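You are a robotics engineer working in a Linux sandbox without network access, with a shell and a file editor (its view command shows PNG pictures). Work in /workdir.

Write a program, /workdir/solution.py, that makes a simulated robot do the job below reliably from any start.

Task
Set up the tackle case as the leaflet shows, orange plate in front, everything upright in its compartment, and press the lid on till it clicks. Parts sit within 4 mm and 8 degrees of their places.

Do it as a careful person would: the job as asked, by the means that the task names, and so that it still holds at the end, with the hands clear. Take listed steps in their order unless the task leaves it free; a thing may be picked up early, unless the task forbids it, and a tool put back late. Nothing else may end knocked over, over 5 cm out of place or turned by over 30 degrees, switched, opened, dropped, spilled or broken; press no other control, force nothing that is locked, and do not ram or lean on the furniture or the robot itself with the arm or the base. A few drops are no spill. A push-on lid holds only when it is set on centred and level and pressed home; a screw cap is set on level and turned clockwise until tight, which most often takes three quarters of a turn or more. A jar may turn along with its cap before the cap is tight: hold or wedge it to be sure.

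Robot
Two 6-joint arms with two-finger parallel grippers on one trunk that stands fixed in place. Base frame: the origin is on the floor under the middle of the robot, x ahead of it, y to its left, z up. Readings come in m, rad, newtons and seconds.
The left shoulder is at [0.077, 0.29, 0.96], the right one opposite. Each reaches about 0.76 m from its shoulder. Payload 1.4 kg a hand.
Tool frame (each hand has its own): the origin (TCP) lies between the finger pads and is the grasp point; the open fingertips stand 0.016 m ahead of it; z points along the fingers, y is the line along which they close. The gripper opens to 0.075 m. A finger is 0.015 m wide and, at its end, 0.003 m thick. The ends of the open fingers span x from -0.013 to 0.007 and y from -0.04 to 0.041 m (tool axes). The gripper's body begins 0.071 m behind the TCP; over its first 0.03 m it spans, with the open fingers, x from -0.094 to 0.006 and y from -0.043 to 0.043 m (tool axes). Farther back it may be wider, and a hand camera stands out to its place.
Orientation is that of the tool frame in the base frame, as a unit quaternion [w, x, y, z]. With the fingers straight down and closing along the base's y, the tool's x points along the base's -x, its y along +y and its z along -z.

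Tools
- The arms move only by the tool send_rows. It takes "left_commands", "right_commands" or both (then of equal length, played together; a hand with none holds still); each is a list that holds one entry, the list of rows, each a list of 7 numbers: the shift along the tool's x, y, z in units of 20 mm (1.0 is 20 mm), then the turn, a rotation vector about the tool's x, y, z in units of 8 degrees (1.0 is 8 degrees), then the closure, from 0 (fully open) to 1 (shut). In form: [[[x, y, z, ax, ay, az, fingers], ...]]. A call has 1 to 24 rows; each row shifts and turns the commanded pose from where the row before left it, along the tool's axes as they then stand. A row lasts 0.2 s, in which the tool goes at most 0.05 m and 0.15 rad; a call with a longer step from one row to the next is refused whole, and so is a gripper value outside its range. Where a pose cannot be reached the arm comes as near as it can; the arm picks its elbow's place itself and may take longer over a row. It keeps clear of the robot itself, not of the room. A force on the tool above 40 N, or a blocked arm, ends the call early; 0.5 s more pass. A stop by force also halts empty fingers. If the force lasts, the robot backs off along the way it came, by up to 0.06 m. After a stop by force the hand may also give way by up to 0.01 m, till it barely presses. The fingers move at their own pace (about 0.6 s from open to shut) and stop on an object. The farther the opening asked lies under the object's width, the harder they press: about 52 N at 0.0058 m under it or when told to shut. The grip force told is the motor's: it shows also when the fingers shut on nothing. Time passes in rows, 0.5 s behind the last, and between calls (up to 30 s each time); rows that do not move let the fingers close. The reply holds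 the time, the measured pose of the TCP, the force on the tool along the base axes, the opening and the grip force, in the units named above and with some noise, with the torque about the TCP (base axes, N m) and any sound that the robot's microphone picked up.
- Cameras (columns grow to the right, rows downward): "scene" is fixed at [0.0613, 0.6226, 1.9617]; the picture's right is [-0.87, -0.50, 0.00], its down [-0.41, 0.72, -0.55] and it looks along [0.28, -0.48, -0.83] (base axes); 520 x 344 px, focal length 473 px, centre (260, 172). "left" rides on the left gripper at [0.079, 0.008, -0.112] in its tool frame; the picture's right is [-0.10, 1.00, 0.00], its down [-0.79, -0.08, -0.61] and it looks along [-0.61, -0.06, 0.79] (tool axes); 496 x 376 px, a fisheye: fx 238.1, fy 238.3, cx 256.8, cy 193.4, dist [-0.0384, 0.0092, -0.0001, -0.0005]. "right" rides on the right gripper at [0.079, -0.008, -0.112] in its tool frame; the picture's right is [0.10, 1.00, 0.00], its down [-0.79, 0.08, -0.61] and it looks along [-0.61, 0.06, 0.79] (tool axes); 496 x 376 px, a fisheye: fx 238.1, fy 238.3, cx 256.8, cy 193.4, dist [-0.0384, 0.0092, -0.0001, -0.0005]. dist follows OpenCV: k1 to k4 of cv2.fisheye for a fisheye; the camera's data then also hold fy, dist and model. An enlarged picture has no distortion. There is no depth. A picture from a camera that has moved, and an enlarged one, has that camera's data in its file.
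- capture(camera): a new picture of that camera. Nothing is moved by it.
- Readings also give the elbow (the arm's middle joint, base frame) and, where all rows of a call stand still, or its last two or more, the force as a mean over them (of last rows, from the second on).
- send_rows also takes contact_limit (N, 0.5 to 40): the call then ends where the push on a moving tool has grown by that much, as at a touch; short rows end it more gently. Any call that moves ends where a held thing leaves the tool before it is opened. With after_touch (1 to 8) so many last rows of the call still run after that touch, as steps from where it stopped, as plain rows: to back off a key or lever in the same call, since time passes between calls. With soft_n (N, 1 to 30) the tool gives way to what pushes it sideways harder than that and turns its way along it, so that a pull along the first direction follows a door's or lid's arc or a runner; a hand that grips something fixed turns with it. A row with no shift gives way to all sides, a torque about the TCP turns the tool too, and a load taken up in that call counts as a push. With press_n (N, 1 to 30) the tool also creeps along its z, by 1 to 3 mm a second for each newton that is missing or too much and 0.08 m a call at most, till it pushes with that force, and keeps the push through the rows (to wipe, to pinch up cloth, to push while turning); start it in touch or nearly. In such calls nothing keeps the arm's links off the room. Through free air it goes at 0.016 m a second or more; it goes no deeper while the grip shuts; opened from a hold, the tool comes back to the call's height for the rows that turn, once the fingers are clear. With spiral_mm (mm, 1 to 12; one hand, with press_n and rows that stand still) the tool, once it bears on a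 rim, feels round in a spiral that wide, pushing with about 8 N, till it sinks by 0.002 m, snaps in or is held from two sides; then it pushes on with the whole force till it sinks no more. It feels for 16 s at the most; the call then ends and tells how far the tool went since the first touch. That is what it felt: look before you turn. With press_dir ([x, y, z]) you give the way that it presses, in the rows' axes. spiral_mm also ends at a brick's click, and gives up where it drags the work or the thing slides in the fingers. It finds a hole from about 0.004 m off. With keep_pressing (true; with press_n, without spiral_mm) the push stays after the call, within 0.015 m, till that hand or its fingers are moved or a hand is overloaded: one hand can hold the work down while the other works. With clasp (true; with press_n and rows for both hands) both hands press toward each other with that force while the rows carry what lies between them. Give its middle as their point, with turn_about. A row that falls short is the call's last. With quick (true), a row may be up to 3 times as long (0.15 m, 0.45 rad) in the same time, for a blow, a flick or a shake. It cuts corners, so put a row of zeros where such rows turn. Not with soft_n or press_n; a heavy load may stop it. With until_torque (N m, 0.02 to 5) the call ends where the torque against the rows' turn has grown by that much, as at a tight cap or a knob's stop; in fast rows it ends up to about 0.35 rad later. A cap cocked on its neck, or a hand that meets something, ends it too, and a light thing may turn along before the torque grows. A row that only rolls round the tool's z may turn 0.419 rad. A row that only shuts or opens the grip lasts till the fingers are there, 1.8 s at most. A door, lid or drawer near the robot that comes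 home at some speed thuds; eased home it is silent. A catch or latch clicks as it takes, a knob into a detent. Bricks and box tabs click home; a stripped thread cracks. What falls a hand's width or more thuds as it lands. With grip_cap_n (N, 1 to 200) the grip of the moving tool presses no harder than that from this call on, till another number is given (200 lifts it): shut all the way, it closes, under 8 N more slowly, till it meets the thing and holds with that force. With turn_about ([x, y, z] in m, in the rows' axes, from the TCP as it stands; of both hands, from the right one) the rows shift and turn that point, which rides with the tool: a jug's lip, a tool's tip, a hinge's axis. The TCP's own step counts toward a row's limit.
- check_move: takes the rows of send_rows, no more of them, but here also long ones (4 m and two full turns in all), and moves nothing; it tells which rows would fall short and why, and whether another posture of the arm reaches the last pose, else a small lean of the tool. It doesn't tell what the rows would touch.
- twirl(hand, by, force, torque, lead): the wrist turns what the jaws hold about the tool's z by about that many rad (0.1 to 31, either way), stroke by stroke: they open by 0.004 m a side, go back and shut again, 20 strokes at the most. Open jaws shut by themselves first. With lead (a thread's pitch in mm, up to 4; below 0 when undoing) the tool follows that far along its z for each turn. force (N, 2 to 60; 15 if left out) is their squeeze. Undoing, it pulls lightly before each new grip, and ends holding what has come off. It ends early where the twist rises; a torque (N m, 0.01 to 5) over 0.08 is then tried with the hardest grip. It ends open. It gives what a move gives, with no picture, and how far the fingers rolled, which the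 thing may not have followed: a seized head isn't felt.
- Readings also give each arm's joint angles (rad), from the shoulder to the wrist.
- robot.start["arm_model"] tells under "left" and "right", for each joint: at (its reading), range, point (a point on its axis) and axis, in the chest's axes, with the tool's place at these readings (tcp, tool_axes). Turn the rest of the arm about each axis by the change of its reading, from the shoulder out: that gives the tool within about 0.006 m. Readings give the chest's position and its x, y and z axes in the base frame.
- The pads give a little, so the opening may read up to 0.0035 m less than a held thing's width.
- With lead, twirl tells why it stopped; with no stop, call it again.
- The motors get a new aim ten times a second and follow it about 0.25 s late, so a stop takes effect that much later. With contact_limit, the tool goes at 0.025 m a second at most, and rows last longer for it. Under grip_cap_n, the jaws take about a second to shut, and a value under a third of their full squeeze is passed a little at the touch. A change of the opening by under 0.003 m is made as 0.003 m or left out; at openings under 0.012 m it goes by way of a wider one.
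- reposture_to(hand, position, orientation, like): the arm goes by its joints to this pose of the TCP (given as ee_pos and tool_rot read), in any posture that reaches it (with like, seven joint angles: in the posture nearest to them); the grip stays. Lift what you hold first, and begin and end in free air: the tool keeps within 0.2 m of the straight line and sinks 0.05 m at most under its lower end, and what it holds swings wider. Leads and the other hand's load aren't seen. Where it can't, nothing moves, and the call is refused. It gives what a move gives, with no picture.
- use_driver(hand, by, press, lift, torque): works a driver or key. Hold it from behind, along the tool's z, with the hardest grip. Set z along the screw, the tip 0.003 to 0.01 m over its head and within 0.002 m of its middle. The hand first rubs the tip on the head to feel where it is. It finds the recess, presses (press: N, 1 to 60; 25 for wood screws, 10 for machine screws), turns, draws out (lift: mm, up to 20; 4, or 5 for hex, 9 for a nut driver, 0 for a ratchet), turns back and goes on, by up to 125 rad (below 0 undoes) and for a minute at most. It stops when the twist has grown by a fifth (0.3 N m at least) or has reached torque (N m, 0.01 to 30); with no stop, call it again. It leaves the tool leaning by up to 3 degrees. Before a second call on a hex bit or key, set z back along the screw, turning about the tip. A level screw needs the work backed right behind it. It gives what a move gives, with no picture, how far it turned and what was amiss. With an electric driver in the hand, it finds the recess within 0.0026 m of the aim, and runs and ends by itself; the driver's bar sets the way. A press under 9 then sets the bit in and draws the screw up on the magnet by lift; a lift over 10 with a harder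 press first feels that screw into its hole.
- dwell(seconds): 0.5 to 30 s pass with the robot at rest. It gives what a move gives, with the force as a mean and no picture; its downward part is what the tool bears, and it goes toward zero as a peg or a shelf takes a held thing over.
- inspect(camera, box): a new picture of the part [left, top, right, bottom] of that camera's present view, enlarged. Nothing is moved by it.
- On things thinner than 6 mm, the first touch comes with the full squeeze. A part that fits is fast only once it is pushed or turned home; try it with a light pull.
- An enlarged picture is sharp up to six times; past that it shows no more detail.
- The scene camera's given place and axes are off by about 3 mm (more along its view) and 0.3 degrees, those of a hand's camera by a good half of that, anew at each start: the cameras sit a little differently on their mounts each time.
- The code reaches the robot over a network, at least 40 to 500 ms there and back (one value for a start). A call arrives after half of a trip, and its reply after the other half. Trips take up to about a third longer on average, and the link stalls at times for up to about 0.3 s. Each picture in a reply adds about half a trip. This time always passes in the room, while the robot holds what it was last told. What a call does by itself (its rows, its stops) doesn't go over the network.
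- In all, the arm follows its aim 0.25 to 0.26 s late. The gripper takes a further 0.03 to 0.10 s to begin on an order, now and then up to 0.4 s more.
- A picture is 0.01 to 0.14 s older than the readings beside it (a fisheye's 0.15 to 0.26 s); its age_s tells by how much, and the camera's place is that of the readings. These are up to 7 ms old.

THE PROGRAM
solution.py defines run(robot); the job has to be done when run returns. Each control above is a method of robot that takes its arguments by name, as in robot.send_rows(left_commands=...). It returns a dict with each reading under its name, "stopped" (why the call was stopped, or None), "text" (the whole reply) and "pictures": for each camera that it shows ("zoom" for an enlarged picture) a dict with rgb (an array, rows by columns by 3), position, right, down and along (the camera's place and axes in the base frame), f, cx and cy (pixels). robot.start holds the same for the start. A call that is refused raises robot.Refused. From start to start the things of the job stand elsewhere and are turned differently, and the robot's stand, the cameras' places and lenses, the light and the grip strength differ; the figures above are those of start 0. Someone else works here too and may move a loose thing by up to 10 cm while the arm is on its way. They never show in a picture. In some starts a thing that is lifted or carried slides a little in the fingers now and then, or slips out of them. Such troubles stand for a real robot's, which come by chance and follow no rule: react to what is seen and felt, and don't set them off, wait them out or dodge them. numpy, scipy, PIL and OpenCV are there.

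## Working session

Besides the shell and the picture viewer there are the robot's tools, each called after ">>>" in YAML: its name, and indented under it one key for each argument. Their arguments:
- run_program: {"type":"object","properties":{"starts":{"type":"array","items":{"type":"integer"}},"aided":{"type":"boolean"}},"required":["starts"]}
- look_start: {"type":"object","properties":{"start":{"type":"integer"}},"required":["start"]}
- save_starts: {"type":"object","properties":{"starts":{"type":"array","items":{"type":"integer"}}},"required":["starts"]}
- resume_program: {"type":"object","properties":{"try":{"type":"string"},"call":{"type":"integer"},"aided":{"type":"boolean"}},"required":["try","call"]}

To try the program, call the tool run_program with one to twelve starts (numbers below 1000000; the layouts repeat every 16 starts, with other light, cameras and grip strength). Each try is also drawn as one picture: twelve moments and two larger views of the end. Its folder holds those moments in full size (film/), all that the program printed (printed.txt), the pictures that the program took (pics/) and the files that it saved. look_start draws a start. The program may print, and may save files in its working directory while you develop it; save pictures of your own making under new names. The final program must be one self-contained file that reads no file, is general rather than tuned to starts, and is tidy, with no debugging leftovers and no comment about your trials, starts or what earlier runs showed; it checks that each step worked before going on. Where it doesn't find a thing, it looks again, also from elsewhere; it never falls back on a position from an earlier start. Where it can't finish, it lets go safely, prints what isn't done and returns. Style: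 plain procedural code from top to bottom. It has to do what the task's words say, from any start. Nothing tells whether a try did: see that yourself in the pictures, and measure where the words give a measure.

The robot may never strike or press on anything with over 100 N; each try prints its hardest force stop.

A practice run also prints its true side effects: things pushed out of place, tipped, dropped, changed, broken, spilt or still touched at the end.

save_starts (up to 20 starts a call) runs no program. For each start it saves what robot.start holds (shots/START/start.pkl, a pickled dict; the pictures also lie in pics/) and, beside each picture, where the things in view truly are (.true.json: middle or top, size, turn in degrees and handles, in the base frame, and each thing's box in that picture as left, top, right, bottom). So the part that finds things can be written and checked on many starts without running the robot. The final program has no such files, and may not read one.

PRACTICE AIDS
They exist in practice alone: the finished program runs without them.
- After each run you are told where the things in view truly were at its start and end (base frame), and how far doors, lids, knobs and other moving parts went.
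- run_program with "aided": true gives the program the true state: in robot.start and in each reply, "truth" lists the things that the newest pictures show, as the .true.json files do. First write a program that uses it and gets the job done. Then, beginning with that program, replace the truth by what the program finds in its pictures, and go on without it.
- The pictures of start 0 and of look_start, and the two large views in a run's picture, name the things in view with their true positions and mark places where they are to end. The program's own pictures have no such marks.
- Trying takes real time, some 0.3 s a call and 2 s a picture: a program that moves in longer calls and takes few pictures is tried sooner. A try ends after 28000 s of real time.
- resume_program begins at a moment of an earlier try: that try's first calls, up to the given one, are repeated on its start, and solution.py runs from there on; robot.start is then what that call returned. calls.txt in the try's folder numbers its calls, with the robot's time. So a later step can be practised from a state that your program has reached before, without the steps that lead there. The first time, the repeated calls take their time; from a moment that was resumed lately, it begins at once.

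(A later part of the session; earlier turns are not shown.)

```bash
cd /workdir; cat src/a_base.py src/b_cam.py
```

```text
"""Sets up the tackle case as the leaflet shows and presses its lid on.

Lengths are in metres. The world frame is the robot's base frame, raised so that the table top is z = 0.
The case frame has x towards the back row (the orange plate is at -x) and y to the left.
"""
from itertools import islice
from types import SimpleNamespace

import cv2
import numpy as np
from scipy import ndimage
from scipy.spatial.transform import Rotation

DEG = np.pi / 180
inv = np.linalg.inv
norm = np.linalg.norm


class Unfinished(Exception):
    """A step could not be done."""


# ---------------------------------------------------------------- poses

def about(axis, angle):
    """Rotation matrices about a coordinate axis."""
    angle = np.asarray(angle, float)
    R = np.zeros(angle.shape + (3, 3))
    i, j = (axis + 1) % 3, (axis + 2) % 3
    R[..., axis, axis] = 1
    R[..., i, i] = R[..., j, j] = np.cos(angle)
    R[..., j, i], R[..., i, j] = np.sin(angle), -np.sin(angle)
    return R


def pose(point, R=np.eye(3)):
    point = np.asarray(point, float)
    T = np.zeros(np.broadcast_shapes(point.shape[:-1], R.shape[:-2]) + (4, 4))
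    T[..., :3, :3], T[..., :3, 3], T[..., 3, 3] = R, point, 1
    return T


def flat(x, y, yaw=0.0, z=0.0):
    """Pose of something that stands level."""
    return pose(np.stack(np.broadcast_arrays(x, y, z), -1), about(2, yaw))


def nudge(step):
    """Pose from a shift and a rotation vector."""
    step = np.array(step, float)
    return pose(step[..., :3], Rotation.from_rotvec(step[..., 3:]).as_matrix())


def offset(T):
    """Shift and rotation vector of a pose."""
    return np.concatenate([T[..., :3, 3], Rotation.from_matrix(T[..., :3, :3]).as_rotvec()], -1)


def gap(A, B):
    """Shift and turn from B to A, in world axes."""
    turn = Rotation.from_matrix(A[..., :3, :3] @ B[:3, :3].T).as_rotvec()
    return np.concatenate([A[..., :3, 3] - B[:3, 3], turn], -1)


def apply(T, points):
    return points @ np.swapaxes(T[..., :3, :3], -1, -2) + T[..., None, :3, 3]


def raised(T, height):
    return pose([0, 0, height]) @ T


def heading(T):
    return np.arctan2(T[..., 1, 0], T[..., 0, 0])


def wrap(angle, period=2 * np.pi):
    return (angle + period / 2) % period - period / 2


def attitude(yaw, lean, tip=0.0):
    """Tool axes: the fingers point down, lean towards yaw and close across it."""
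    return about(2, yaw) @ about(0, tip) @ about(1, np.pi - np.asarray(lean))


def grid(*axes):
    return np.stack(np.meshgrid(*axes, indexing="ij"), -1).reshape(-1, len(axes))


# ---------------------------------------------------------------- arms

JOINTS = [0, 1, 3, 4, 5, 6]
JOINT_ZERO = np.array([0, 0, 0, 0, np.pi / 2, 0])
JOINT_LOW = np.array([-1.6, -1.0, 0.34, -1.41, -1.35, -1.93])
JOINT_HIGH = np.array([1.6, 1.9, 2.8, 1.41, 1.35, 1.93])
FRICTION_LAG = np.array([0.0042, 0.014, 0.0075, 0.006, 0.0065, 0.006])
FULL_OPENING = 0.075
TABLE_GUESS = 0.74
BACKLASH = np.array([0.0027, 0.0002, 0.0009, 0.001, 0.0003, 0.0011])
TYPICAL_SAG = np.array([0.025, 0.019, 0.031])

# Why an arm is not where it is read: joint offsets, sag, the stand of its base, the seat of its camera, and
# a rest that wanders with the posture. One Kalman filter holds these for both arms, and the case's x, y, yaw.
OFFSETS, SAG, STAND, MOUNT, WANDER = slice(0, 6), slice(6, 9), slice(9, 15), slice(15, 21), slice(21, 27)
ERROR_SPREAD = 0.001 * np.array([9, 11, 9, 45, 22, 40, 8, 8, 8, 14, 3, 1, 3, 9, 0.1,
                                 1.1, 1.1, 2.8, 2.2, 2.2, 2.2, 0.6, 0.6, 0.6, 1.2, 1.2, 1.2])
CASE_STATE = slice(54, 57)


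def read_pose(reply, hand):
    turn = Rotation.from_quat(np.roll(reply[hand + "_tool_rot"], -1))
    return pose(reply[hand + "_ee_pos"], turn.as_matrix())


def camera_pose(picture):
    axes = np.stack([picture["right"], picture["down"], picture["along"]], 1)
    return pose(picture["position"], Rotation.from_matrix(axes).as_matrix())


def make_arm(start, hand):
    """Link lengths and camera mount of one arm, from the robot's own description."""
    model = start["arm_model"][hand]
    side = 1 if hand == "left" else -1
    sign = np.array([-side, 1, 1, 1, -side, -side])
    point = np.array(model["point"])[JOINTS]
    at = (np.array(model["at"])[JOINTS] - JOINT_ZERO) * sign
    axis = np.array(model["axis"][5])
    wrist = point[4] + axis * ((point[5] - point[4]) @ axis)
    bones = np.diff([point[1], point[2], point[3], wrist], axis=0)
    links = norm(bones, axis=1)
    mount = inv(read_pose(start, hand)) @ camera_pose(start["pictures"][hand])
    return SimpleNamespace(
        hand=hand, side=side, sign=sign, links=links, mount=mount,
        base=np.r_[point[0, :2], point[1, 2]] + start["chest position"], jut=norm(point[1, :2] - point[0, :2]),
        crook=at[2] - np.arccos(bones[0] @ bones[1] / links[0] / links[1]),
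        tcp=np.array(model["tool_axes"]) @ (model["tcp"] - wrist), lens=start["pictures"][hand],
        errors=np.arange(27) + 27 * (side < 0), q=at, aim=at, bias=np.zeros(6),
        link=at, way=np.zeros(6), closure=0.0, width=FULL_OPENING, in_step=False, held=None, cast=0, post=None)


def link_angles(arm, q):
    return np.cumsum(q[..., 1:4], -1) - [0, arm.crook, 0]


def forward(arm, q):
    """Tool pose at joint angles q."""
    angles = link_angles(arm, q)
    out, up = arm.jut + np.sin(angles) @ arm.links, np.cos(angles) @ arm.links
    R = about(2, q[..., 0]) @ about(1, angles[..., 2]) @ about(0, q[..., 4]) @ about(2, q[..., 5])
    wrist = arm.base + np.stack([out * np.cos(q[..., 0]), out * np.sin(q[..., 0]), up], -1)
    return pose(wrist + R @ arm.tcp, R)


def inverse(arm, T):
    """Joint angles for tool poses T; beyond reach, the elbow is straight."""
    wrist = T[..., :3, 3] - T[..., :3, :3] @ arm.tcp - arm.base
    azimuth = np.arctan2(wrist[..., 1], wrist[..., 0])
    M = about(2, -azimuth) @ T[..., :3, :3]
    pitch = np.arctan2(M[..., 0, 2], M[..., 2, 2]) % (2 * np.pi)
    upper, fore, last = arm.links
    out = np.hypot(wrist[..., 0], wrist[..., 1]) - arm.jut - last * np.sin(pitch)
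    up = wrist[..., 2] - last * np.cos(pitch)
    bend = np.arccos(np.clip((out ** 2 + up ** 2 - upper ** 2 - fore ** 2) / (2 * upper * fore), -1, 1))
    shoulder = np.arctan2(out, up) - np.arctan2(fore * np.sin(bend), upper + fore * np.cos(bend))
    elbow = bend + arm.crook
    return np.stack([azimuth, shoulder, elbow, pitch - shoulder - elbow,
                     -np.arcsin(np.clip(M[..., 1, 2], -1, 1)), np.arctan2(M[..., 1, 0], M[..., 1, 1])], -1)


def joint_error(arm, q, way, errors):
    """True minus read joint angles, after moving that way."""
    levers = np.sin(link_angles(arm, q)) * (arm.links + [0, 0, 0.056]) @ np.tri(3)
    return errors[..., OFFSETS] + ((TYPICAL_SAG + errors[..., SAG]) * levers) @ np.eye(6)[1:4] - BACKLASH * way


def stand(arm, errors):
    return pose(arm.base) @ nudge(errors[..., STAND]) @ pose(-arm.base)


def tool_pose(w, arm, state=None):
    """Where the tool truly is."""
    errors = (w.state if state is None else state)[..., arm.errors]
    return stand(arm, errors) @ forward(arm, arm.q + joint_error(arm, arm.q, arm.way, errors)) @ nudge(errors[..., WANDER])


def eye_pose(w, arm, state=None):
    """Where the hand's camera truly is."""
    errors = (w.state if state is None else state)[..., arm.errors]
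    return tool_pose(w, arm, state) @ arm.mount @ nudge(errors[..., MOUNT])


def joints_for(w, arm, T, way=0):
    """Joint readings at which the tool truly is at T."""
    errors = w.state[arm.errors]
    q = inverse(arm, inv(stand(arm, errors)) @ T @ inv(nudge(errors[WANDER])))
    return q - joint_error(arm, q - errors[OFFSETS], way, errors)


def case_pose(w, state=None):
    return flat(*np.moveaxis((w.state if state is None else state)[..., CASE_STATE], -1, 0))


def loosen_case(w, shift, turn):
    """Admits that the case may have moved by about that much."""
    w.spread[CASE_STATE, CASE_STATE] += np.diag([shift, shift, turn]) ** 2


def correct(w, misses, noise):
    """Kalman update that brings misses(state) towards zero; misses takes a stack of states."""
    state = w.state
    for _ in range(3):
        miss, H = slopes(misses, state)
        gain = w.spread @ H.T @ inv(H @ w.spread @ H.T + noise)
        state = w.state - gain @ (miss + H @ (w.state - state))
    keep = np.eye(len(state)) - gain @ H
    w.state, w.spread = state, keep @ w.spread @ keep.T + gain @ noise @ gain.T


def slopes(function, x):
    values = function(np.vstack([x, x + 1e-6 * np.eye(len(x))]))
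    return values[0], (values[1:] - values[0]).T / 1e-6


def note_posture(w, arm, q, tool):
    """Takes joint readings, refined by the finer reading of the tool's pose."""
    miss, J = slopes(lambda q: gap(forward(arm, q), tool) * np.repeat([1, 0.25], 3), q)
    q = q - np.linalg.solve(J.T @ J + 0.0003 * np.eye(6), J.T @ miss)
    keep, wander = np.exp(-norm(q - arm.q) / 1.5), arm.errors[WANDER]
    w.state[wander] *= keep
    w.spread[wander] *= keep
    w.spread[:, wander] *= keep
    w.spread[wander, wander] += (1 - keep ** 2) * ERROR_SPREAD[WANDER] ** 2
    arm.q, arm.link = q, np.clip(arm.link, q - BACKLASH, q + BACKLASH)
    arm.way = (q - arm.link) / BACKLASH


def take_readings(w, reply):
    for arm in w.arms:
        q = (np.array(reply[arm.hand + "_joint angles"])[JOINTS] - JOINT_ZERO) * arm.sign
        note_posture(w, arm, q, read_pose(reply, arm.hand))
        arm.width = reply[arm.hand + "_gripper_width"]


def begin(robot):
    arms = [make_arm(robot.start, hand) for hand in ("left", "right")]
    w = SimpleNamespace(robot=robot, arms=arms, random=np.random.default_rng(0), things=[], rack=[], places=leaflet(),
                        heard="", edge=0.24, state=np.zeros(57), spread=np.diag(np.r_[ERROR_SPREAD, ERROR_SPREAD, 0.1, 0.1, 1]) ** 2)
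    heights = [arm.errors[STAND][2] for arm in arms]
    w.state[heights] = -TABLE_GUESS
    w.spread[np.ix_(heights, heights)] += 0.003 ** 2
    take_readings(w, robot.start)
    return w


# ---------------------------------------------------------------- motion

def send(w, arm, aims, rest=1, **options):
    """Commands the arm through joint aims, then rests some rows. Tells whether it ran to the end."""
    rows, T = [], forward(arm, arm.aim)
    for aim in np.clip(aims, JOINT_LOW, JOINT_HIGH):
        step = gap(forward(arm, aim), T)
        stride = np.clip(0.25 * (min(aim[2], arm.aim[2]) - arm.crook), 0.04, 0.125)
        count = int(max(norm(step[:3]) / 0.042, norm(step[3:]) / 0.125, abs(aim[2] - arm.aim[2]) / stride)) + 1
        for U in forward(arm, np.linspace(arm.aim, aim, count + 1)[1:]):
            rows.append([*(offset(inv(T) @ U) / np.repeat([0.02, 8 * DEG], 3)), arm.closure])
            T = U
        arm.aim = aim
    rows += [[0] * 6 + [arm.closure]] * rest
    for part in np.array_split(np.array(rows, float), (len(rows) + 23) // 24):
        reply = w.robot.send_rows(**{arm.hand + "_commands": [part.tolist()]}, **options)
        take_readings(w, reply)
        w.heard += reply.get("heard") or ""
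        if reply["stopped"]:
            for each in w.arms:
                each.aim, each.in_step = each.q, False
            return False
    return True


def drive(w, arm, path, free, **options):
    """Runs the joints through a path, aiming past their friction. A move in free air teaches the aims' bias."""
    aims, last, way = [], arm.q, np.zeros(6)
    for q in path:
        moves = np.abs(q - last) > 0.0005
        arm.link = np.where(moves & (way * (q - last) < 0), np.clip(arm.link, last - BACKLASH, last + BACKLASH), arm.link)
        way, last = np.where(moves, np.sign(q - last), way), np.where(moves, q, last)
        aims.append(q + arm.bias + way * FRICTION_LAG)
    gain = np.clip(np.abs(path[-1] - arm.q) / 0.03, 0.3, 0.6) * np.abs(way)
    done = send(w, arm, aims, **options)
    if done and free:
        arm.bias = arm.bias + gain * np.clip(path[-1] - arm.q, -0.015, 0.015)
    return done


def glide(w, arm, *targets, pace=0.03, free=True, **options):
    """Moves the tool in straight lines through true poses."""
    path, start = [], arm.q
    for T in targets:
        goal = joints_for(w, arm, T, arm.way)
        goal = np.clip(joints_for(w, arm, T, np.where(np.abs(goal - start) > 0.001, np.sign(goal - start), arm.way)),
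                       JOINT_LOW, JOINT_HIGH)
        A, B = forward(arm, start), forward(arm, goal)
        length = max(norm(B[:3, 3] - A[:3, 3]), 0.3 * np.abs(goal - start).max())
        share = np.sin(np.linspace(0, np.pi / 2, int(1.4 * length / pace) + 3)[1:])[:, None]
        poses = forward(arm, start + share * (goal - start))
        poses[:, :3, 3] = A[:3, 3] + share * (B - A)[:3, 3]
        path += list(inverse(arm, poses))
        start = goal
    return drive(w, arm, path, free, **options)


def inch(w, arm, T, slack=0.0004, pace=0.006, free=True, **options):
    """A short move to a true pose. A joint that would gain less than slack stays at rest, held by its friction."""
    need = joints_for(w, arm, T, arm.way) - arm.q
    J = slopes(lambda q: gap(forward(arm, q), forward(arm, arm.q)) * np.repeat([1, 0.06], 3), arm.q)[1]
    chosen = grid(*[[0, 1]] * 6)
    steps = np.linalg.pinv(J * chosen[:, None]) @ J @ need * chosen
    step = steps[np.argmin((((steps - need) @ J.T) ** 2).sum(1) + slack ** 2 * chosen.sum(1))]
    play = BACKLASH * (np.sign(step) - arm.way) * (step != 0)
    share = np.linspace(0, 1, int(norm(J[:3] @ step) / pace) + 2)[1:, None]
    return drive(w, arm, arm.q + play + share * step, free, **options)


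def get_in_step(w, arm):
    """Rows are relative, so after a stop the command is pinned to a known pose again. Needs free air."""
    if not arm.in_step:
        arm.aim = np.clip(arm.q, JOINT_LOW + 0.05, JOINT_HIGH - 0.05)
        T = forward(arm, arm.aim)
        like = np.insert(arm.aim * arm.sign + JOINT_ZERO, 2, 0)
        turn = np.roll(Rotation.from_matrix(T[:3, :3]).as_quat(), 1)
        take_readings(w, w.robot.reposture_to(hand=arm.hand, position=T[:3, 3].tolist(),
                                              orientation=turn.tolist(), like=like.tolist()))
        arm.in_step = True


def set_opening(w, arm, width):
    """Moves the fingers to that opening, with the joints left at rest, and waits until they are there."""
    arm.closure = float(np.clip(1 - width / FULL_OPENING, 0, 1))
    for _ in range(4):
        send(w, arm, [arm.q + arm.bias if arm.in_step else arm.aim])
        if abs(arm.width - width) < 0.002:
            break


def squeeze(w, arm, force):
    """Shuts the fingers with that force and returns the opening."""
    arm.closure = 1.0
    send(w, arm, [arm.aim], rest=3, grip_cap_n=force)
    return arm.width


# ---------------------------------------------------------------- shapes

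def block(x, y, z):
    return grid(x, y, z).astype(float)


def turned(*profile):
    """Points of a round body, from (radius, height) pairs."""
    return np.array([[r * np.cos(a), r * np.sin(a), z] for r, z in profile for a in np.arange(0, 360, 15) * DEG])
< truncated lines 361-379 >
...088, -0.106), (0.084, -0.136), (0.0, -0.11), (0.0, -0.15)]
    return parts + [block([-0.094, 0.007], [-0.045, 0.045], [-0.17, -0.068]),
                    np.array([[x, y, z] for x, z in camera for y in (-0.02, 0.02)])]


RIM, WALL, ROW, SLOT_PITCH = 0.042, 0.003, 0.061, 0.0685
CASE_HALF = np.array([0.093, 0.14])


def rim_points():
    """Points along the top of the case's walls, the walls' directions there, and each point's wall."""
    long_walls = grid(ROW * np.arange(-1.5, 2), np.linspace(-0.132, 0.132, 45))
    across = grid(ROW * np.arange(-1, 2), np.linspace(-0.024, 0.024, 11)).sum(1)
    ends = grid([WALL / 2 - CASE_HALF[1], CASE_HALF[1] - WALL / 2], across)[:, ::-1]
    wall = np.repeat(np.arange(6), [45] * 4 + [33] * 2)
    return np.c_[np.vstack([long_walls, ends]), RIM - 0.0008 - 0.001 * np.isin(wall, (1, 2))], np.eye(3)[(wall < 4) * 1], wall


# ---------------------------------------------------------------- pictures

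WOOD = np.array([5.13, 4.92, 4.57])


def pixels(lens, points):
    """Pixels of points in the camera's frame."""
    sideways, depth = points[..., :2], points[..., 2:]
    if lens.get("model") != "fisheye":
        return [lens["cx"], lens["cy"]] + lens["f"] * sideways / np.maximum(depth, 1e-3)
    radius = norm(sideways, axis=-1, keepdims=True) + 1e-12
    angle = np.minimum(np.arctan2(radius, depth), 1.6)
    angle = angle * np.polyval([*lens["dist"][::-1], 1], angle ** 2)
    return [lens["cx"], lens["cy"]] + sideways / radius * angle * [lens["f"], lens["fy"]]


def project(view, points):
    return pixels(view.lens, apply(inv(view.pose), points))


def on_level(view, uv, height):
    """Where the rays through pixels meet a level plane."""
    lens = view.lens
    plane = (uv - [lens["cx"], lens["cy"]]) / [lens["f"], lens.get("fy", lens["f"])]
    if lens.get("model") == "fisheye":
        radius = angle = norm(plane, axis=-1, keepdims=True) + 1e-12
        for _ in range(4):
            angle = radius / np.polyval([*lens["dist"][::-1], 1], angle ** 2)
        plane = plane / radius * np.tan(np.minimum(angle, 1.5))
    rays = np.concatenate([plane, np.ones_like(plane[..., :1])], -1) @ view.pose[:3, :3].T
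    return view.pose[:3, 3] + rays * (height - view.pose[2, 3]) / np.minimum(rays[..., 2:], -1e-3)


def sample(image, uv):
    uv = (uv - 0.5).astype(np.float32)
    return cv2.remap(image, uv[..., 0], uv[..., 1], cv2.INTER_LINEAR, borderMode=cv2.BORDER_REPLICATE)


def cover(view, parts, margin=0):
    """Mask of the picture that convex point sets hide."""
    mask = np.zeros(view.rgb.shape[:2], np.uint8)
    for part in parts:
        edges = np.linspace(part[:, None], part[None], 5).reshape(-1, 3) if len(part) < 20 else part
        corners = np.clip(project(view, edges), -3000, 3000).astype(np.int32)
        cv2.fillConvexPoly(mask, cv2.convexHull(corners), 1)
    return cv2.dilate(mask, np.ones((2 * margin + 1,) * 2, np.uint8))


def snap(w, arm, target=None, radius=0.05):
    """A picture from a hand's camera; with a target point, an enlarged one of that radius around it."""
    if target is None:
        picture = w.robot.capture(camera=arm.hand)["pictures"][arm.hand]
    else:
        seen = apply(inv(eye_pose(w, arm)), target[None])[0]
        half = min(arm.lens["f"] * radius / norm(seen), 150)
        middle = np.clip(pixels(arm.lens, seen), half, np.array(arm.lens["rgb"].shape[1::-1]) - half)
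        box = [int(v) for v in (*(middle - half), *(middle + half))]
        picture = w.robot.inspect(camera=arm.hand, box=box)["pictures"]["zoom"]
    note_posture(w, arm, arm.q, camera_pose(picture) @ inv(arm.mount))
    view = SimpleNamespace(arm=arm, lens=picture, rgb=picture["rgb"], pose=eye_pose(w, arm), tints={})
    view.log = np.log(cv2.GaussianBlur(view.rgb.astype(np.float32), (0, 0), 0.6) + 4) - np.float32(arm.cast)
    in_the_way = []
    for each in w.arms:
        parts = hand_parts(each.width)[:5 if each is arm else 6]
        if each.held and target is None:
            parts += [apply(each.held.pose, shape) for _, shape in each.held.sort.parts if shape is not CLEAR_PLATE]
        parts = [apply(tool_pose(w, each), part) for part in parts]
        in_the_way += [part for part in parts if each is arm or apply(inv(view.pose), part)[:, 2].min() > 0.02]
    view.blind = cover(view, in_the_way, int(picture["f"] / 100))
    if target is None:
        v, u = np.indices(view.blind.shape)
        view.blind[np.hypot(u - picture["cx"], v - picture["cy"]) > 1.01 * picture["f"]] = 1
    view.blind[:2] = view.blind[-2:] = view.blind[:, :2] = view.blind[:, -2:] = 1
    return view


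def tint(view, colour):
    """By how much each pixel passes as that colour; below zero it does not."""
    if colour not in view.tints:
        red, green, blue = np.moveaxis(view.log, 2, 0)
        a, b = red - green, blue - green
        margins = {
            "red": lambda: [a - 0.68, b + 0.5],
            "pink": lambda: [2 * (a - 0.32), 0.78 - a, 2 * (b + 0.13), 2 * (0.3 - b), red - 4.4],
            "purple": lambda: [2 * (a - 0.06), b - 0.2],
            "blue": lambda: [2 * (-0.08 - a), b - 0.2],
            "teal": lambda: [-0.25 - a, b + 0.28, 0.28 - b],
            "green": lambda: [-0.17 - a, -0.27 - b],
            "yellow": lambda: [np.maximum(-0.62 - b, np.minimum(-0.3 - b, 3 * (0.1 - a))), 2 * (0.29 - 0.22 * b - a), a + 0.1],
            "orange": lambda: [2 * (a - 0.5), 2 * (a - 0.29 + 0.22 * b), -0.5 - b],
            "black": lambda: [4.45 - red, 2 * (0.33 - a), 2 * (a + 0.2), 2 * (0.24 - b)],
            "grey": lambda: [2 * (0.37 - np.abs(a - b)), 2 * (0.22 - np.abs(a)), red - 4.0],
            "wood": lambda: [a - 0.12, 0.34 - a, -0.22 - b, b + 0.6, red - 4.5],
        }
        view.tints[colour] = np.min(margins[colour](), 0)
    return view.tints[colour]


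def balance(w, arm):
    """Finds a camera's colour cast from the wooden table under it."""
    view = snap(w, arm)
    uv = project(view, grid(np.arange(0.38, 0.75, 0.01), np.arange(-0.55, 0.55, 0.01), [0]))[:, None]
    colours = sample(view.log, uv)[sample(view.blind, uv) == 0]
    arm.cast = np.median(colours[colours[:, 0] - colours[:, 2] > 0.3], 0) - WOOD


def table_edge(views):
    """How far ahead the table begins: there the colour along its plane turns warm and bright."""
    xs, steps = np.arange(0.2, 0.44, 0.003), []
    points = grid(xs, np.arange(-0.4, 0.41, 0.02), [0]).reshape(len(xs), -1, 3)
    for view in views:
        uv = project(view, points)
        warmth, seen = sample(view.log, uv) @ [2, 0, -1], sample(view.blind, uv) == 0
        steps.append(np.clip(warmth[3:] - warmth[:-3], -0.3, 0.3) * seen[3:] * seen[:-3])
    return xs[np.hstack(steps).sum(1).argmax() + 2]


def seat_camera(w, arm, views):
    """Finds how the camera sits on the hand, from where the open fingertips show in several pictures."""
    light = np.exp(np.median([view.log[..., 0] for view in views], 0))
    tips = np.array([[0.0052, side * (arm.width / 2 + 0.0018), 0.015] for side in (-1, 1)])
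    found = []
    for u, v in pixels(arm.lens, apply(inv(arm.mount), tips)).astype(int) - 12:
        window = light[v:v + 24, u:u + 24]
        dark, bright = np.percentile(window, 5), np.median(window[:4])
        finger = np.clip(2 * (bright - window) / max(bright - dark, 1) - 0.5, 0, 1)
        labels = ndimage.label(finger > 0.1)[0]
        finger *= labels == labels[-1, finger[-1].argmax()]
        rows = finger.sum(1) + 1e-6
        tip = finger * np.clip((14 - np.cumsum(rows)) / rows + 1, 0, 1)[:, None] + 1e-9
        found.append(np.array(ndimage.center_of_mass(tip))[::-1] + [u + 0.5, v + 0.5])

    def misses(state):
        seen = apply(inv(arm.mount @ nudge(state[:, arm.errors[MOUNT]])), tips)
        return (pixels(arm.lens, seen) - found).reshape(-1, 4)

    if np.abs(misses(w.state[None])).max() < 9:
        correct(w, misses, 0.3 ** 2 * np.eye(4))


def consensus(w, strength, reach, rates):
    """The unknowns, each of spread 1, that bring most points onto strong edges. Each point has a row of
    strengths from -reach to reach, and a row of rates at which the unknowns move it."""
    count, guesses = strength.shape[1], w.random.normal(size=(3000, 6))
    for stage in range(9):
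        blurred = ndimage.gaussian_filter1d(strength, max(count / 8 * 0.62 ** stage, 0.8), axis=1)
        blurred[:, [0, -1]] = 0
        index = np.clip(np.rint((guesses @ rates.T / reach + 1) * (count - 1) / 2).astype(int), 0, count - 1)
        score = blurred[np.arange(len(rates)), index].sum(1) * np.exp(-0.01 * (guesses ** 2).sum(1))
        best = guesses[np.argsort(-score)[:40]]
        a, b, c = best[w.random.integers(0, 40, (3, 600))]
        guesses = np.vstack([best, a + 0.6 * (b - c) + w.random.normal(size=a.shape) * 0.1 * 0.6 ** stage])
    return best[0]


# ---------------------------------------------------------------- the case as a calibration target

def rim_profiles(view, grey, T, reach):
    """Looks across each visible rim point for a bright stripe, with the case at T in the camera's frame.

    Returns the steps across (pixels), the stripe's strength there, how a nudge of the case moves each
    point across, and each point's wall.
    """
    points, along, wall = rim_points()
    uv = pixels(view.lens, apply(T, points))
    rates = np.stack([pixels(view.lens, apply(T, points + 1e-5 * e)) - uv for e in np.eye(3)], 1) / 1e-5
    normal = (rates * along[..., None]).sum(1)[:, ::-1] * [-1, 1]
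    normal /= norm(normal, axis=1, keepdims=True) + 1e-9
    rates = (rates * normal[:, None]).sum(2)
    half = np.maximum(np.abs((rates[:, :2] * along[:, 1::-1]).sum(1)) * WALL / 2, 0.7)[:, None]
    steps = np.arange(-reach, reach + 0.01, 0.25 if reach < 4 else 0.5)
    rise, fall = [sample(grey, uv[:, None] + normal[:, None] * (steps + side * (half - 0.7))[..., None])
                  - sample(grey, uv[:, None] + normal[:, None] * (steps + side * (half + 0.7))[..., None])
                  for side in (-1, 1)]
    seen = (sample(view.blind, uv[:, None])[:, 0] == 0) & (apply(T, points)[:, 2] > 0.02)
    return steps, rise[seen], fall[seen], np.c_[rates, np.cross(points, rates)][seen], wall[seen]


def fit_rim(w, view, T, spread):
    """Fits the rim of the case to a picture, from pose T in the camera's frame with that covariance.

    Returns the pose, its information matrix, and the share of each wall that agrees (nan: not in view).
    """
    grey = cv2.GaussianBlur(np.log(view.rgb[..., 1:].mean(2, dtype=np.float32) + 10), (0, 0), 0.6)
    root, J = np.linalg.cholesky(spread), rim_profiles(view, grey, T, 1)[3]
    if len(J) < 40:
        return T, np.zeros((6, 6)), np.full(6, np.nan)
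    reach = int(np.clip(2.5 * np.percentile(norm(J @ root, axis=1), 80), 5, 60))
    steps, rise, fall, J, _ = rim_profiles(view, grey, T, reach)
    stripe = np.clip(rise + fall + np.minimum(rise, fall), 0, 0.3)
    prior, start, T = inv(spread), T, T @ nudge(root @ consensus(w, stripe, reach, J @ root))
    for reach in (3.5, 2.5, 2, 1.5, 1.5):
        steps, rise, fall, J, wall = rim_profiles(view, grey, T, reach)
        peak = np.clip((rise + fall).argmax(1), 1, len(steps) - 2)
        left, top, right = np.take_along_axis(rise + fall, peak[:, None] + [-1, 0, 1], 1).T
        miss = steps[peak] + np.clip((left - right) / np.minimum(left - 2 * top + right, -1e-9), -2, 2) / 8
        trust = np.clip(top / 0.15, 0, 1) ** 2 * (np.abs(steps[peak]) < reach - 0.3)
        step = np.zeros(6)
        for _ in range(5):
            weight = 4 * trust / (1 + ((miss - J @ step) / 0.4) ** 2)
            information = J.T @ (J * weight[:, None])
            step = np.linalg.solve(information + prior, J.T @ (weight * miss) - prior @ offset(inv(start) @ T))
        T = T @ nudge(step)
    agrees = (np.abs(miss - J @ step) < 0.7) & (trust > 0.2)
    return T, information, np.array([agrees[wall == k].mean() if (wall == k).sum() > 9 else np.nan for k in range(6)])


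def case_misses(w, arm, T):
    """How far the case lies from pose T in the camera's frame, as a function of the filter's state."""
    return lambda state: offset(inv(eye_pose(w, arm, state) @ T) @ case_pose(w, state))


def rim_holds(shares):
    """Whether a fit is borne out by enough walls to pin the case down."""
    seen = ~np.isnan(shares)
    return seen[:4].sum() > 1 and seen[4:].any() and shares[seen].min() > 0.25 and shares[seen].mean() > 0.65


def absorb(w, view, T, information):
    """Corrects the arm's errors and the case's place from the case's pose T in the camera's frame."""
    noise = 1.5 * inv(information + np.eye(6)) + np.diag(np.repeat([0.0001, 0.0003], 3)) ** 2
    miss, H = slopes(case_misses(w, view.arm, T), w.state)
    if miss @ np.linalg.solve(H @ w.spread @ H.T + noise, miss) > 40:
        loosen_case(w, 0.01, 0.05)
    correct(w, case_misses(w, view.arm, T), noise)
    view.pose = eye_pose(w, view.arm)


def track_case(w, view):
    """Looks for the case where it is expected. Tells whether it is there."""
    T = inv(view.pose) @ case_pose(w)
    H = slopes(case_misses(w, view.arm, T), w.state)[1]
    spread = 2 * H @ w.spread @ H.T + np.diag(np.repeat([0.0015, 0.003], 3)) ** 2
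    T, information, shares = fit_rim(w, view, T, spread)
    if rim_holds(shares):
        absorb(w, view, T, information)
    return rim_holds(shares)


def spot_case(w, view):
    """Looks for the case anywhere in a picture: a grey oblong with the right rim. Tells whether it is there."""
    cell = 0.006
    xs, ys = np.arange(0.2, 0.95, cell), np.arange(-0.6, 0.6, cell)
    uv = project(view, grid(xs, ys, [0.03]).reshape(len(xs), len(ys), 3))
    grey = np.where(sample(view.blind, uv) > 0, 0, np.where(sample(tint(view, "grey"), uv) > 0, 1, -1))
    span, yaws, scores = np.arange(-32, 33) * cell, w.state[CASE_STATE][2] + np.arange(-90, 90, 7.5) * DEG, []
    for yaw in yaws:
        beyond = (np.abs(grid(span, span) @ about(2, yaw)[:2, :2]) - CASE_HALF - 0.005).max(1)
        pattern = np.select([beyond < 0, beyond < 0.03], [1.0, -1.0]).reshape(65, 65)
        scores.append(cv2.filter2D(grey.astype(np.float32), -1, pattern, borderType=cv2.BORDER_CONSTANT))
    scores, fits = np.array(scores), []
    for _ in range(3):
        k, i, j = np.unravel_index(scores.argmax(), scores.shape)
        scores[:, max(i - 20, 0):i + 20, max(j - 20, 0):j + 20] = -np.inf
        for along in (0, -0.02, 0.02):
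            guess = inv(view.pose) @ flat(xs[i], ys[j], yaws[k]) @ pose([along, 0, 0])
            fits.append(fit_rim(w, view, guess, np.diag([0.01, 0.012, 0.01, 0.04, 0.04, 0.07]) ** 2))
        good = [fit for fit in fits if rim_holds(fit[2]) and np.sum(fit[2] > 0.5) >= 5]
        if good:
            T, information, _ = max(good, key=lambda fit: np.nansum(fit[2]))
            w.state[CASE_STATE] = *(view.pose @ T)[:2, 3], heading(view.pose @ T)
            loosen_case(w, 0.1, 1)
            absorb(w, view, T, information)
            return True
    return False
```

```bash
cd /workdir; sed -n 1,32p src/b_cam.py; cat src/c_things.py
```

```text
# ---------------------------------------------------------------- shapes

def block(x, y, z):
    return grid(x, y, z).astype(float)


def turned(*profile):
    """Points of a round body, from (radius, height) pairs."""
    return np.array([[r * np.cos(a), r * np.sin(a), z] for r, z in profile for a in np.arange(0, 360, 15) * DEG])


def mirrored(heights, *profile):
    """Points of a prism that is symmetric about x, from (x, half width) pairs."""
    return np.array([[x, side * y, z] for x, y in profile for side in (-1, 1) for z in heights])


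def footprint(half, z=0.001):
    """Points spread over a level box."""
    return grid(*[np.linspace(-h, h, int(2 * h / 0.012) + 2) for h in half], [z])


def hand_parts(width):
    """The hand as convex point sets in the tool frame: two lower fingers, two upper ones, body, camera."""
    lower = [(0.006, 0.016, 0.003), (-0.005, 0.016, 0.003), (0.007, -0.024, 0.010), (-0.045, -0.024, 0.010)]
    upper = lower[2:] + [(-0.094, -0.05, 0.022), (-0.094, -0.071, 0.022), (0.007, -0.071, 0.022)]
    parts = [np.array([[x, side * (width / 2 + y), z] for x, z, thick in profile for y in (0, thick)])
             for profile in (lower, upper) for side in (-1, 1)]
    camera = [(0.101, -0.123), (0.088, -0.106), (0.084, -0.136), (0.0, -0.11), (0.0, -0.15)]
    return parts + [block([-0.094, 0.007], [-0.045, 0.045], [-0.17, -0.068]),
                    np.array([[x, y, z] for x, z in camera for y in (-0.02, 0.02)])]


# ---------------------------------------------------------------- things

POT = turned((0.0184, 0), (0.0193, 0.016), (0.0195, 0.0226), (0.0179, 0.024))
SPOOL = turned((0.0229, 0.0172), (0.0229, 0.0185), (0.0224, 0.019))
BOBBER = turned((0.0135, 0.0139), (0.0125, 0.0237), (0.0066, 0.029))
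WEIGHT = turned((0.0118, 0), (0.013, 0.003), (0.0127, 0.008), (0.0113, 0.015), (0.0075, 0.021), (0.004, 0.0246))
LURE = mirrored((0.001, 0.014), (-0.0228, 0.0036), (-0.003, 0.0096), (0.0188, 0.0105), (0.0345, 0.0056), (0.0378, 0.0015))
TAIL = mirrored((0.006, 0.0094), (-0.038, 0.0095), (-0.023, 0.0033))
DIVIDER = np.vstack([block([-0.027, 0.027], [-0.001, 0.001], [0]), block([-0.0285, 0.0285], [-0.001, 0.001], [0.003, 0.036])])
RACKED_DIVIDER = block([-0.0285, 0.0285], [-0.001, 0.001], [0.012, 0.036])
HANDLE = block([-0.0395, 0.0395], [-0.0063, 0.0063], [0.0125, 0.0345])
LID_HALF, LID_TOP = np.array([0.1432, 0.0949]), 0.012
CLEAR_PLATE = block(*np.outer(LID_HALF, [-1, 1]), [0, LID_TOP])
RACK_FLOOR, CASE_FLOOR = 0.008, 0.004


def kind(name, parts, half, height, grip_height, symmetry=0.0, level=0.0):
    """A sort of thing: its coloured convex parts, half its footprint, its height, where it is gripped, the
    turn after which it looks the same (0 if round), and the height at which it stands before it is packed."""
    half = np.broadcast_to(half, 2)
    return SimpleNamespace(name=name, parts=parts, half=half, extent=LID_HALF if name == "lid" else half,
                           height=height, grip_height=grip_height, symmetry=symmetry, level=level)


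KINDS = {each.name: each for each in (
    kind("gold lure", [("yellow", LURE), ("red", TAIL)], (0.0385, 0.011), 0.016, 0.013, 2 * np.pi),
    kind("teal lure", [("teal", LURE), ("red", TAIL)], (0.0385, 0.011), 0.016, 0.013, 2 * np.pi),
    kind("green pot", [("green", POT)], 0.0195, 0.024, 0.019),
    kind("black pot", [("black", POT)], 0.0195, 0.024, 0.019),
    kind("spool", [("blue", SPOOL)], 0.023, 0.019, 0.016),
    kind("red bobber", [("red", BOBBER)], 0.0135, 0.035, 0.016),
    kind("yellow bobber", [("yellow", BOBBER)], 0.0135, 0.035, 0.016),
    kind("pink weight", [("pink", WEIGHT)], 0.013, 0.03, 0.013),
    kind("purple weight", [("purple", WEIGHT)], 0.013, 0.03, 0.013),
    kind("divider", [("orange", DIVIDER)], (0.0285, 0.001), 0.036, 0.028, np.pi, RACK_FLOOR),
    kind("lid", [("orange", HANDLE), ("grey", CLEAR_PLATE)], (0.0405, 0.007), 0.035, 0.026, np.pi))}
DIVIDERS, LID = KINDS["divider"], KINDS["lid"]


def place(name, x, y, yaw=0.0, z=CASE_FLOOR):
    """A place in the case, and whether its part is there."""
    return SimpleNamespace(sort=KINDS[name], pose=flat(x, y, yaw, z), filled=False)


def leaflet():
    """The places that the leaflet shows, in its order."""
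    outer, inner = 0.1033, 0.0343
    return [place("divider", ROW, 0), place("divider", 0, SLOT_PITCH), place("divider", 0, -SLOT_PITCH),
            place("divider", -ROW, SLOT_PITCH), place("divider", -ROW, 0), place("divider", -ROW, -SLOT_PITCH),
            place("gold lure", ROW, 0.069, -np.pi / 2), place("teal lure", ROW, -0.069, -np.pi / 2),
            place("green pot", 0, outer), place("spool", 0, 0.032),
            place("spool", 0, -0.032), place("black pot", 0, -outer),
            place("red bobber", -ROW, outer), place("yellow bobber", -ROW, inner),
            place("pink weight", -ROW, -inner), place("purple weight", -ROW, -outer),
            place("lid", 0, 0, np.pi / 2, 0.034)]


def silhouette(view, points):
    """The corners of a convex point set that make its outline in a picture, in order."""
    seen = apply(inv(view.pose), points)
    plane = (seen[:, :2] / np.maximum(seen[:, 2:], 1e-3)).astype(np.float32)
    return points[cv2.convexHull(plane, returnPoints=False)[:, 0]]


def outline(view, points):
    """Points spread along a silhouette, their pixels, and the outward normals there."""
    ring = silhouette(view, points)
    sides = np.roll(ring, -1, 0) - ring
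    lengths = norm(project(view, ring + sides) - project(view, ring), axis=1)
    counts = np.ceil(lengths / max(lengths.sum() / 70, 1) + 1e-6).astype(int)
    side = np.repeat(np.arange(len(ring)), counts)
    points = ring[side] + sides[side] * np.concatenate([(np.arange(n) + 0.5) / n for n in counts])[:, None]
    uv = project(view, points)
    normal = (project(view, points + 0.01 * sides[side]) - uv)[:, ::-1] * [1, -1]
    return points, uv, normal / (norm(normal, axis=1, keepdims=True) + 1e-12)


def compartment(w, points):
    """A number for the compartment in which each point of the case frame lies; 0 outside the case."""
    row = np.rint(points[:, 0] / ROW)
    number = 10 * (row + 2)
    for x, y in [each.pose[:2, 3] for each in w.places if each.filled and each.sort is DIVIDERS]:
        number += (row == round(x / ROW)) & (points[:, 1] > y)
    return number * (np.abs(points[:, :2]) < CASE_HALF).all(1)


def behind_wall(w, view, points):
    """Which points the walls and dividers of the case hide from the camera."""
    eye, points = apply(inv(case_pose(w)), view.pose[None, :3, 3])[0], apply(inv(case_pose(w)), points)
    at_rim = points + (eye - points) * np.clip((RIM + 0.002 - points[:, 2:]) / max(eye[2] - points[:, 2].min(), 1e-3), 0, 1)
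    return compartment(w, points) != compartment(w, at_rim)


def edge_profiles(w, view, parts, T, steps, fine):
    """Looks across the outline of a thing at pose T for the place where its colour ends; if fine, for any
    sharp step, as sheen takes the colour from the very edge.

    Returns the edge's strength at those steps (pixels) across each visible point, how a nudge of
    the thing moves each point, and the share of the outline that is in view.
    """
    found, half = [], max(2 * (steps[1] - steps[0]), 1)
    for colour, shape in parts:
        points, uv, normal = outline(view, apply(T, shape))
        seen = (sample(view.blind, uv[:, None])[:, 0] == 0) & ~behind_wall(w, view, points)
        others = [apply(T, other) for _, other in parts if other is not shape and other is not CLEAR_PLATE]
        if others:
            seen &= sample(cover(view, others, 1), uv[:, None])[:, 0] == 0
        rates = np.stack([((project(view, points + 1e-5 * e) - uv) * normal).sum(1) for e in T[:3, :3].T], 1) / 1e-5
        inner, middle, outer = [uv[:, None] + normal[:, None] * (steps + shift)[:, None] for shift in (-half, 0, half)]
        drop = np.tanh(4 * sample(tint(view, colour), inner)) - np.tanh(4 * sample(tint(view, colour), outer))
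        if fine:
            drop = 0.2 * drop + np.tanh(2 * norm(sample(view.log, inner) - sample(view.log, outer), axis=2))
        drop = np.maximum(drop, 0) * (sample(view.blind, middle) == 0)
        found.append(np.c_[drop, rates, np.cross(apply(inv(T), points), rates), seen])
    found = np.vstack(found)
    seen = found[:, -1] > 0
    return found[seen, :-7], found[seen, -7:-1], seen.mean()


def fit_outline(w, view, parts, T, spread):
    """Fits a thing's coloured parts to a picture, from pose T with that spread (shifts and turns, its own axes).

    Returns the pose, the share of the visible outline that agrees, and the share that is in view.
    """
    scale = view.lens["f"] / norm(T[:3, 3] - view.pose[:3, 3])
    first, last = float(np.clip(2.5 * scale * max(spread[:3]), 4, 60)), max(2.0, 0.001 * scale)
    prior, start = np.diag(1 / (np.array(spread) + 1e-5) ** 2), T
    for reach, fine in ((first, False), (0.6 * first, False), (3.5 * last, True), (last, True), (last, True)):
        steps = np.linspace(-reach, reach, 49)
        drop, J, in_view = edge_profiles(w, view, parts, T, steps, fine)
        if fine and reach > last:
            root = np.minimum(spread, np.repeat([0.0015, 0.06], 3))
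            T = T @ nudge(root * consensus(w, np.minimum(drop, 0.6), reach, J * root))
            continue
        peak = np.argmax(drop * (1 - 0.5 * (steps / reach) ** 2), 1)
        weight = drop ** 2 * (np.abs(steps - steps[peak][:, None]) <= max(reach / 12, 1)) + 1e-9
        miss, trust = weight @ steps / weight.sum(1), np.clip(drop[np.arange(len(J)), peak] / 0.4, 0, 1) ** 2
        step = np.zeros(6)
        for _ in range(4):
            weight = trust / (1 + ((miss - J @ step) / (0.3 * reach)) ** 2) / (0.6 * reach) ** 2
            step = np.linalg.solve(J.T @ (J * weight[:, None]) + prior, J.T @ (weight * miss) - prior @ offset(inv(start) @ T))
        T = T @ nudge(step)
    agrees = (np.abs(miss - J @ step) < 0.6 + 0.0003 * scale) & (trust > 0.2)
    return T, agrees.sum() / max(len(agrees), 1), in_view


def blob_shape(moments):
    """Middle and covariance of a patch of pixels."""
    area = moments["m00"] + 1e-9
    spread = np.array([[moments["mu20"], moments["mu11"]], [moments["mu11"], moments["mu02"]]]) / area
    return np.array([moments["m10"], moments["m01"]]) / area, spread + 0.5 * np.eye(2)


def guess_poses(view, sort, shape, middle, spread, level):
    """Poses of a thing whose main part, of that shape, would make such a patch; the likeliest first."""
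    point = on_level(view, middle, level + (shape[:, 2].min() + shape[:, 2].max()) / 2)
    guesses = []
    for yaw in np.arange(0, sort.symmetry or 0.01, 7.5 * DEG):
        T = flat(*(point - about(2, yaw) @ shape.mean(0))[:2], yaw, level)
        model = blob_shape(cv2.moments(project(view, silhouette(view, apply(T, shape))).astype(np.float32)))
        guesses.append((norm(np.log(np.linalg.eigvals(inv(model[1]) @ spread).real)), yaw, T))
    guesses.sort(key=lambda guess: guess[0])
    opposite = [guess for guess in guesses if abs(wrap(guess[1] - guesses[0][1])) > 150 * DEG]
    return [T for unlike, _, T in guesses[:1] + opposite[:1] if unlike < 1.2]


def filled(w, view, parts, T):
    """The least share of a part's visible inside that has the part's colour."""
    shares = []
    for colour, shape in parts:
        ring = outline(view, apply(T, shape))[0]
        inside = np.linspace(ring, ring.mean(0), 6)[1:-1].reshape(-1, 3)
        uv = project(view, inside)[:, None]
        seen = (sample(view.blind, uv)[:, 0] == 0) & ~behind_wall(w, view, inside)
        shares.append(np.mean(sample(tint(view, colour), uv)[seen] > 0) if seen.any() else 0.5)
    return min(shares[0], 0.4 + min(shares))


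def in_case(w, T, margin=0.0):
    return bool((np.abs((inv(case_pose(w)) @ T)[:2, 3]) < CASE_HALF + margin).all())


def within(sort, T, point, margin):
    return bool((np.abs(apply(inv(T), point[None])[0, :2]) < sort.half + margin).all())


def share_of(view, colour, points):
    """The share of the visible points that has a colour; nan if most are hidden."""
    uv = project(view, points)[:, None]
    seen = sample(view.blind, uv) == 0
    return np.mean(sample(tint(view, colour), uv)[seen] > 0) if seen.mean() > 0.5 else np.nan


def near_enough(view, point):
    return norm(point - view.pose[:3, 3]) < 2.6 * view.pose[2, 3] + 0.05


def lid_poses(view, middle):
    """The pose of the lid, if the orange patch at that pixel is its handle: the clear plate greys the wood around."""
    poses = flat(*on_level(view, middle, HANDLE[:, 2].mean())[:2], np.arange(0, 180, 5) * DEG)
    points = footprint(LID_HALF - 0.01, LID_TOP)
    shares = np.nan_to_num([share_of(view, "grey", apply(T, points[np.abs(points[:, 1]) > 0.03])) for T in poses])
    return [poses[ndimage.uniform_filter1d(shares, 5, mode="wrap").argmax()]] if shares.max() > 0.6 else []


def spot(w, view, sort):
    """Sightings of things of a sort that stand on the table or in the case."""
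    parts = [("orange", RACKED_DIVIDER)] if sort is DIVIDERS else sort.parts
    colour, shape = parts[0]
    mask = ((tint(view, colour) > 0) & (view.blind == 0)).astype(np.uint8)
    _, labels, boxes, _ = cv2.connectedComponentsWithStats(mask)
    found = []
    for label in np.flatnonzero(boxes[1:, 4] > 20) + 1:
        hull = cv2.convexHull(np.argwhere(labels == label)[:, ::-1].astype(np.float32) + 0.5)
        middle, spread = blob_shape(cv2.moments(hull))
        point = on_level(view, middle, 0.015)
        if not (w.edge < point[0] < 0.86 and abs(point[1]) < 0.8 and near_enough(view, point)):
            continue
        if colour == "orange" and in_case(w, pose(point), 0.025):
            continue
        guesses = guess_poses(view, sort, shape, middle, spread, CASE_FLOOR if in_case(w, pose(point)) else sort.level)
        if colour == "orange":
            lids = lid_poses(view, middle)
            guesses = lids if sort is LID else [] if lids else guesses
        for T in guesses:
            T, agrees, in_view = fit_outline(w, view, parts, T, standing(sort, 0.005 if sort is LID else 0.003))
            fill = filled(w, view, parts, T)
            if agrees > 0.6 and in_view > 0.45 and agrees * fill > (0.72 if colour == "black" else 0.42):
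                doubt = norm(point - view.pose[:3, 3]) ** 2 / (view.pose[2, 3] * (agrees * in_view) ** 2)
                found.append(SimpleNamespace(sort=sort, pose=T, doubt=doubt, merit=agrees * fill * len(sort.parts)))
    return found


def standing(sort, shift):
    """The spread of a thing that stands level, within about that much of where it is expected."""
    return [shift, shift, 0.001, 0, 0, 30 * shift * (sort.symmetry > 0)]


def overlap(a, b):
    return within(a.sort, a.pose, b.pose[:3, 3], 0.008) or within(b.sort, b.pose, a.pose[:3, 3], 0.008)


def notice(w, view):
    """Brings the list of loose things up to date with a picture."""
    w.things = [thing for thing in w.things if not (near_enough(view, thing.pose[:3, 3]) and share_of(
        view, "wood", apply(thing.pose, footprint(0.6 * thing.sort.half, thing.sort.height / 3))) > 0.8)]
    settled = [SimpleNamespace(sort=each.sort, pose=case_pose(w) @ each.pose) for each in w.places if each.filled]
    sorts = [sort for sort in KINDS.values() if any(each.sort is sort and not each.filled for each in w.places)]
    for seen in sorted((seen for sort in sorts for seen in spot(w, view, sort)), key=lambda seen: -seen.merit):
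        if any(overlap(seen, other) for other in settled):
            continue
        settled.append(seen)
        known = [thing for thing in w.things if overlap(seen, thing)]
        if not known:
            w.things.append(seen)
        elif seen.doubt < known[0].doubt and (seen.sort is known[0].sort or seen.merit > known[0].merit):
            vars(known[0]).update(vars(seen))
    for thing in w.things:
        if thing.sort is DIVIDERS and not any(within(DIVIDERS, T, thing.pose[:3, 3], 0.018) for T in w.rack):
            w.rack.append(thing.pose)
```

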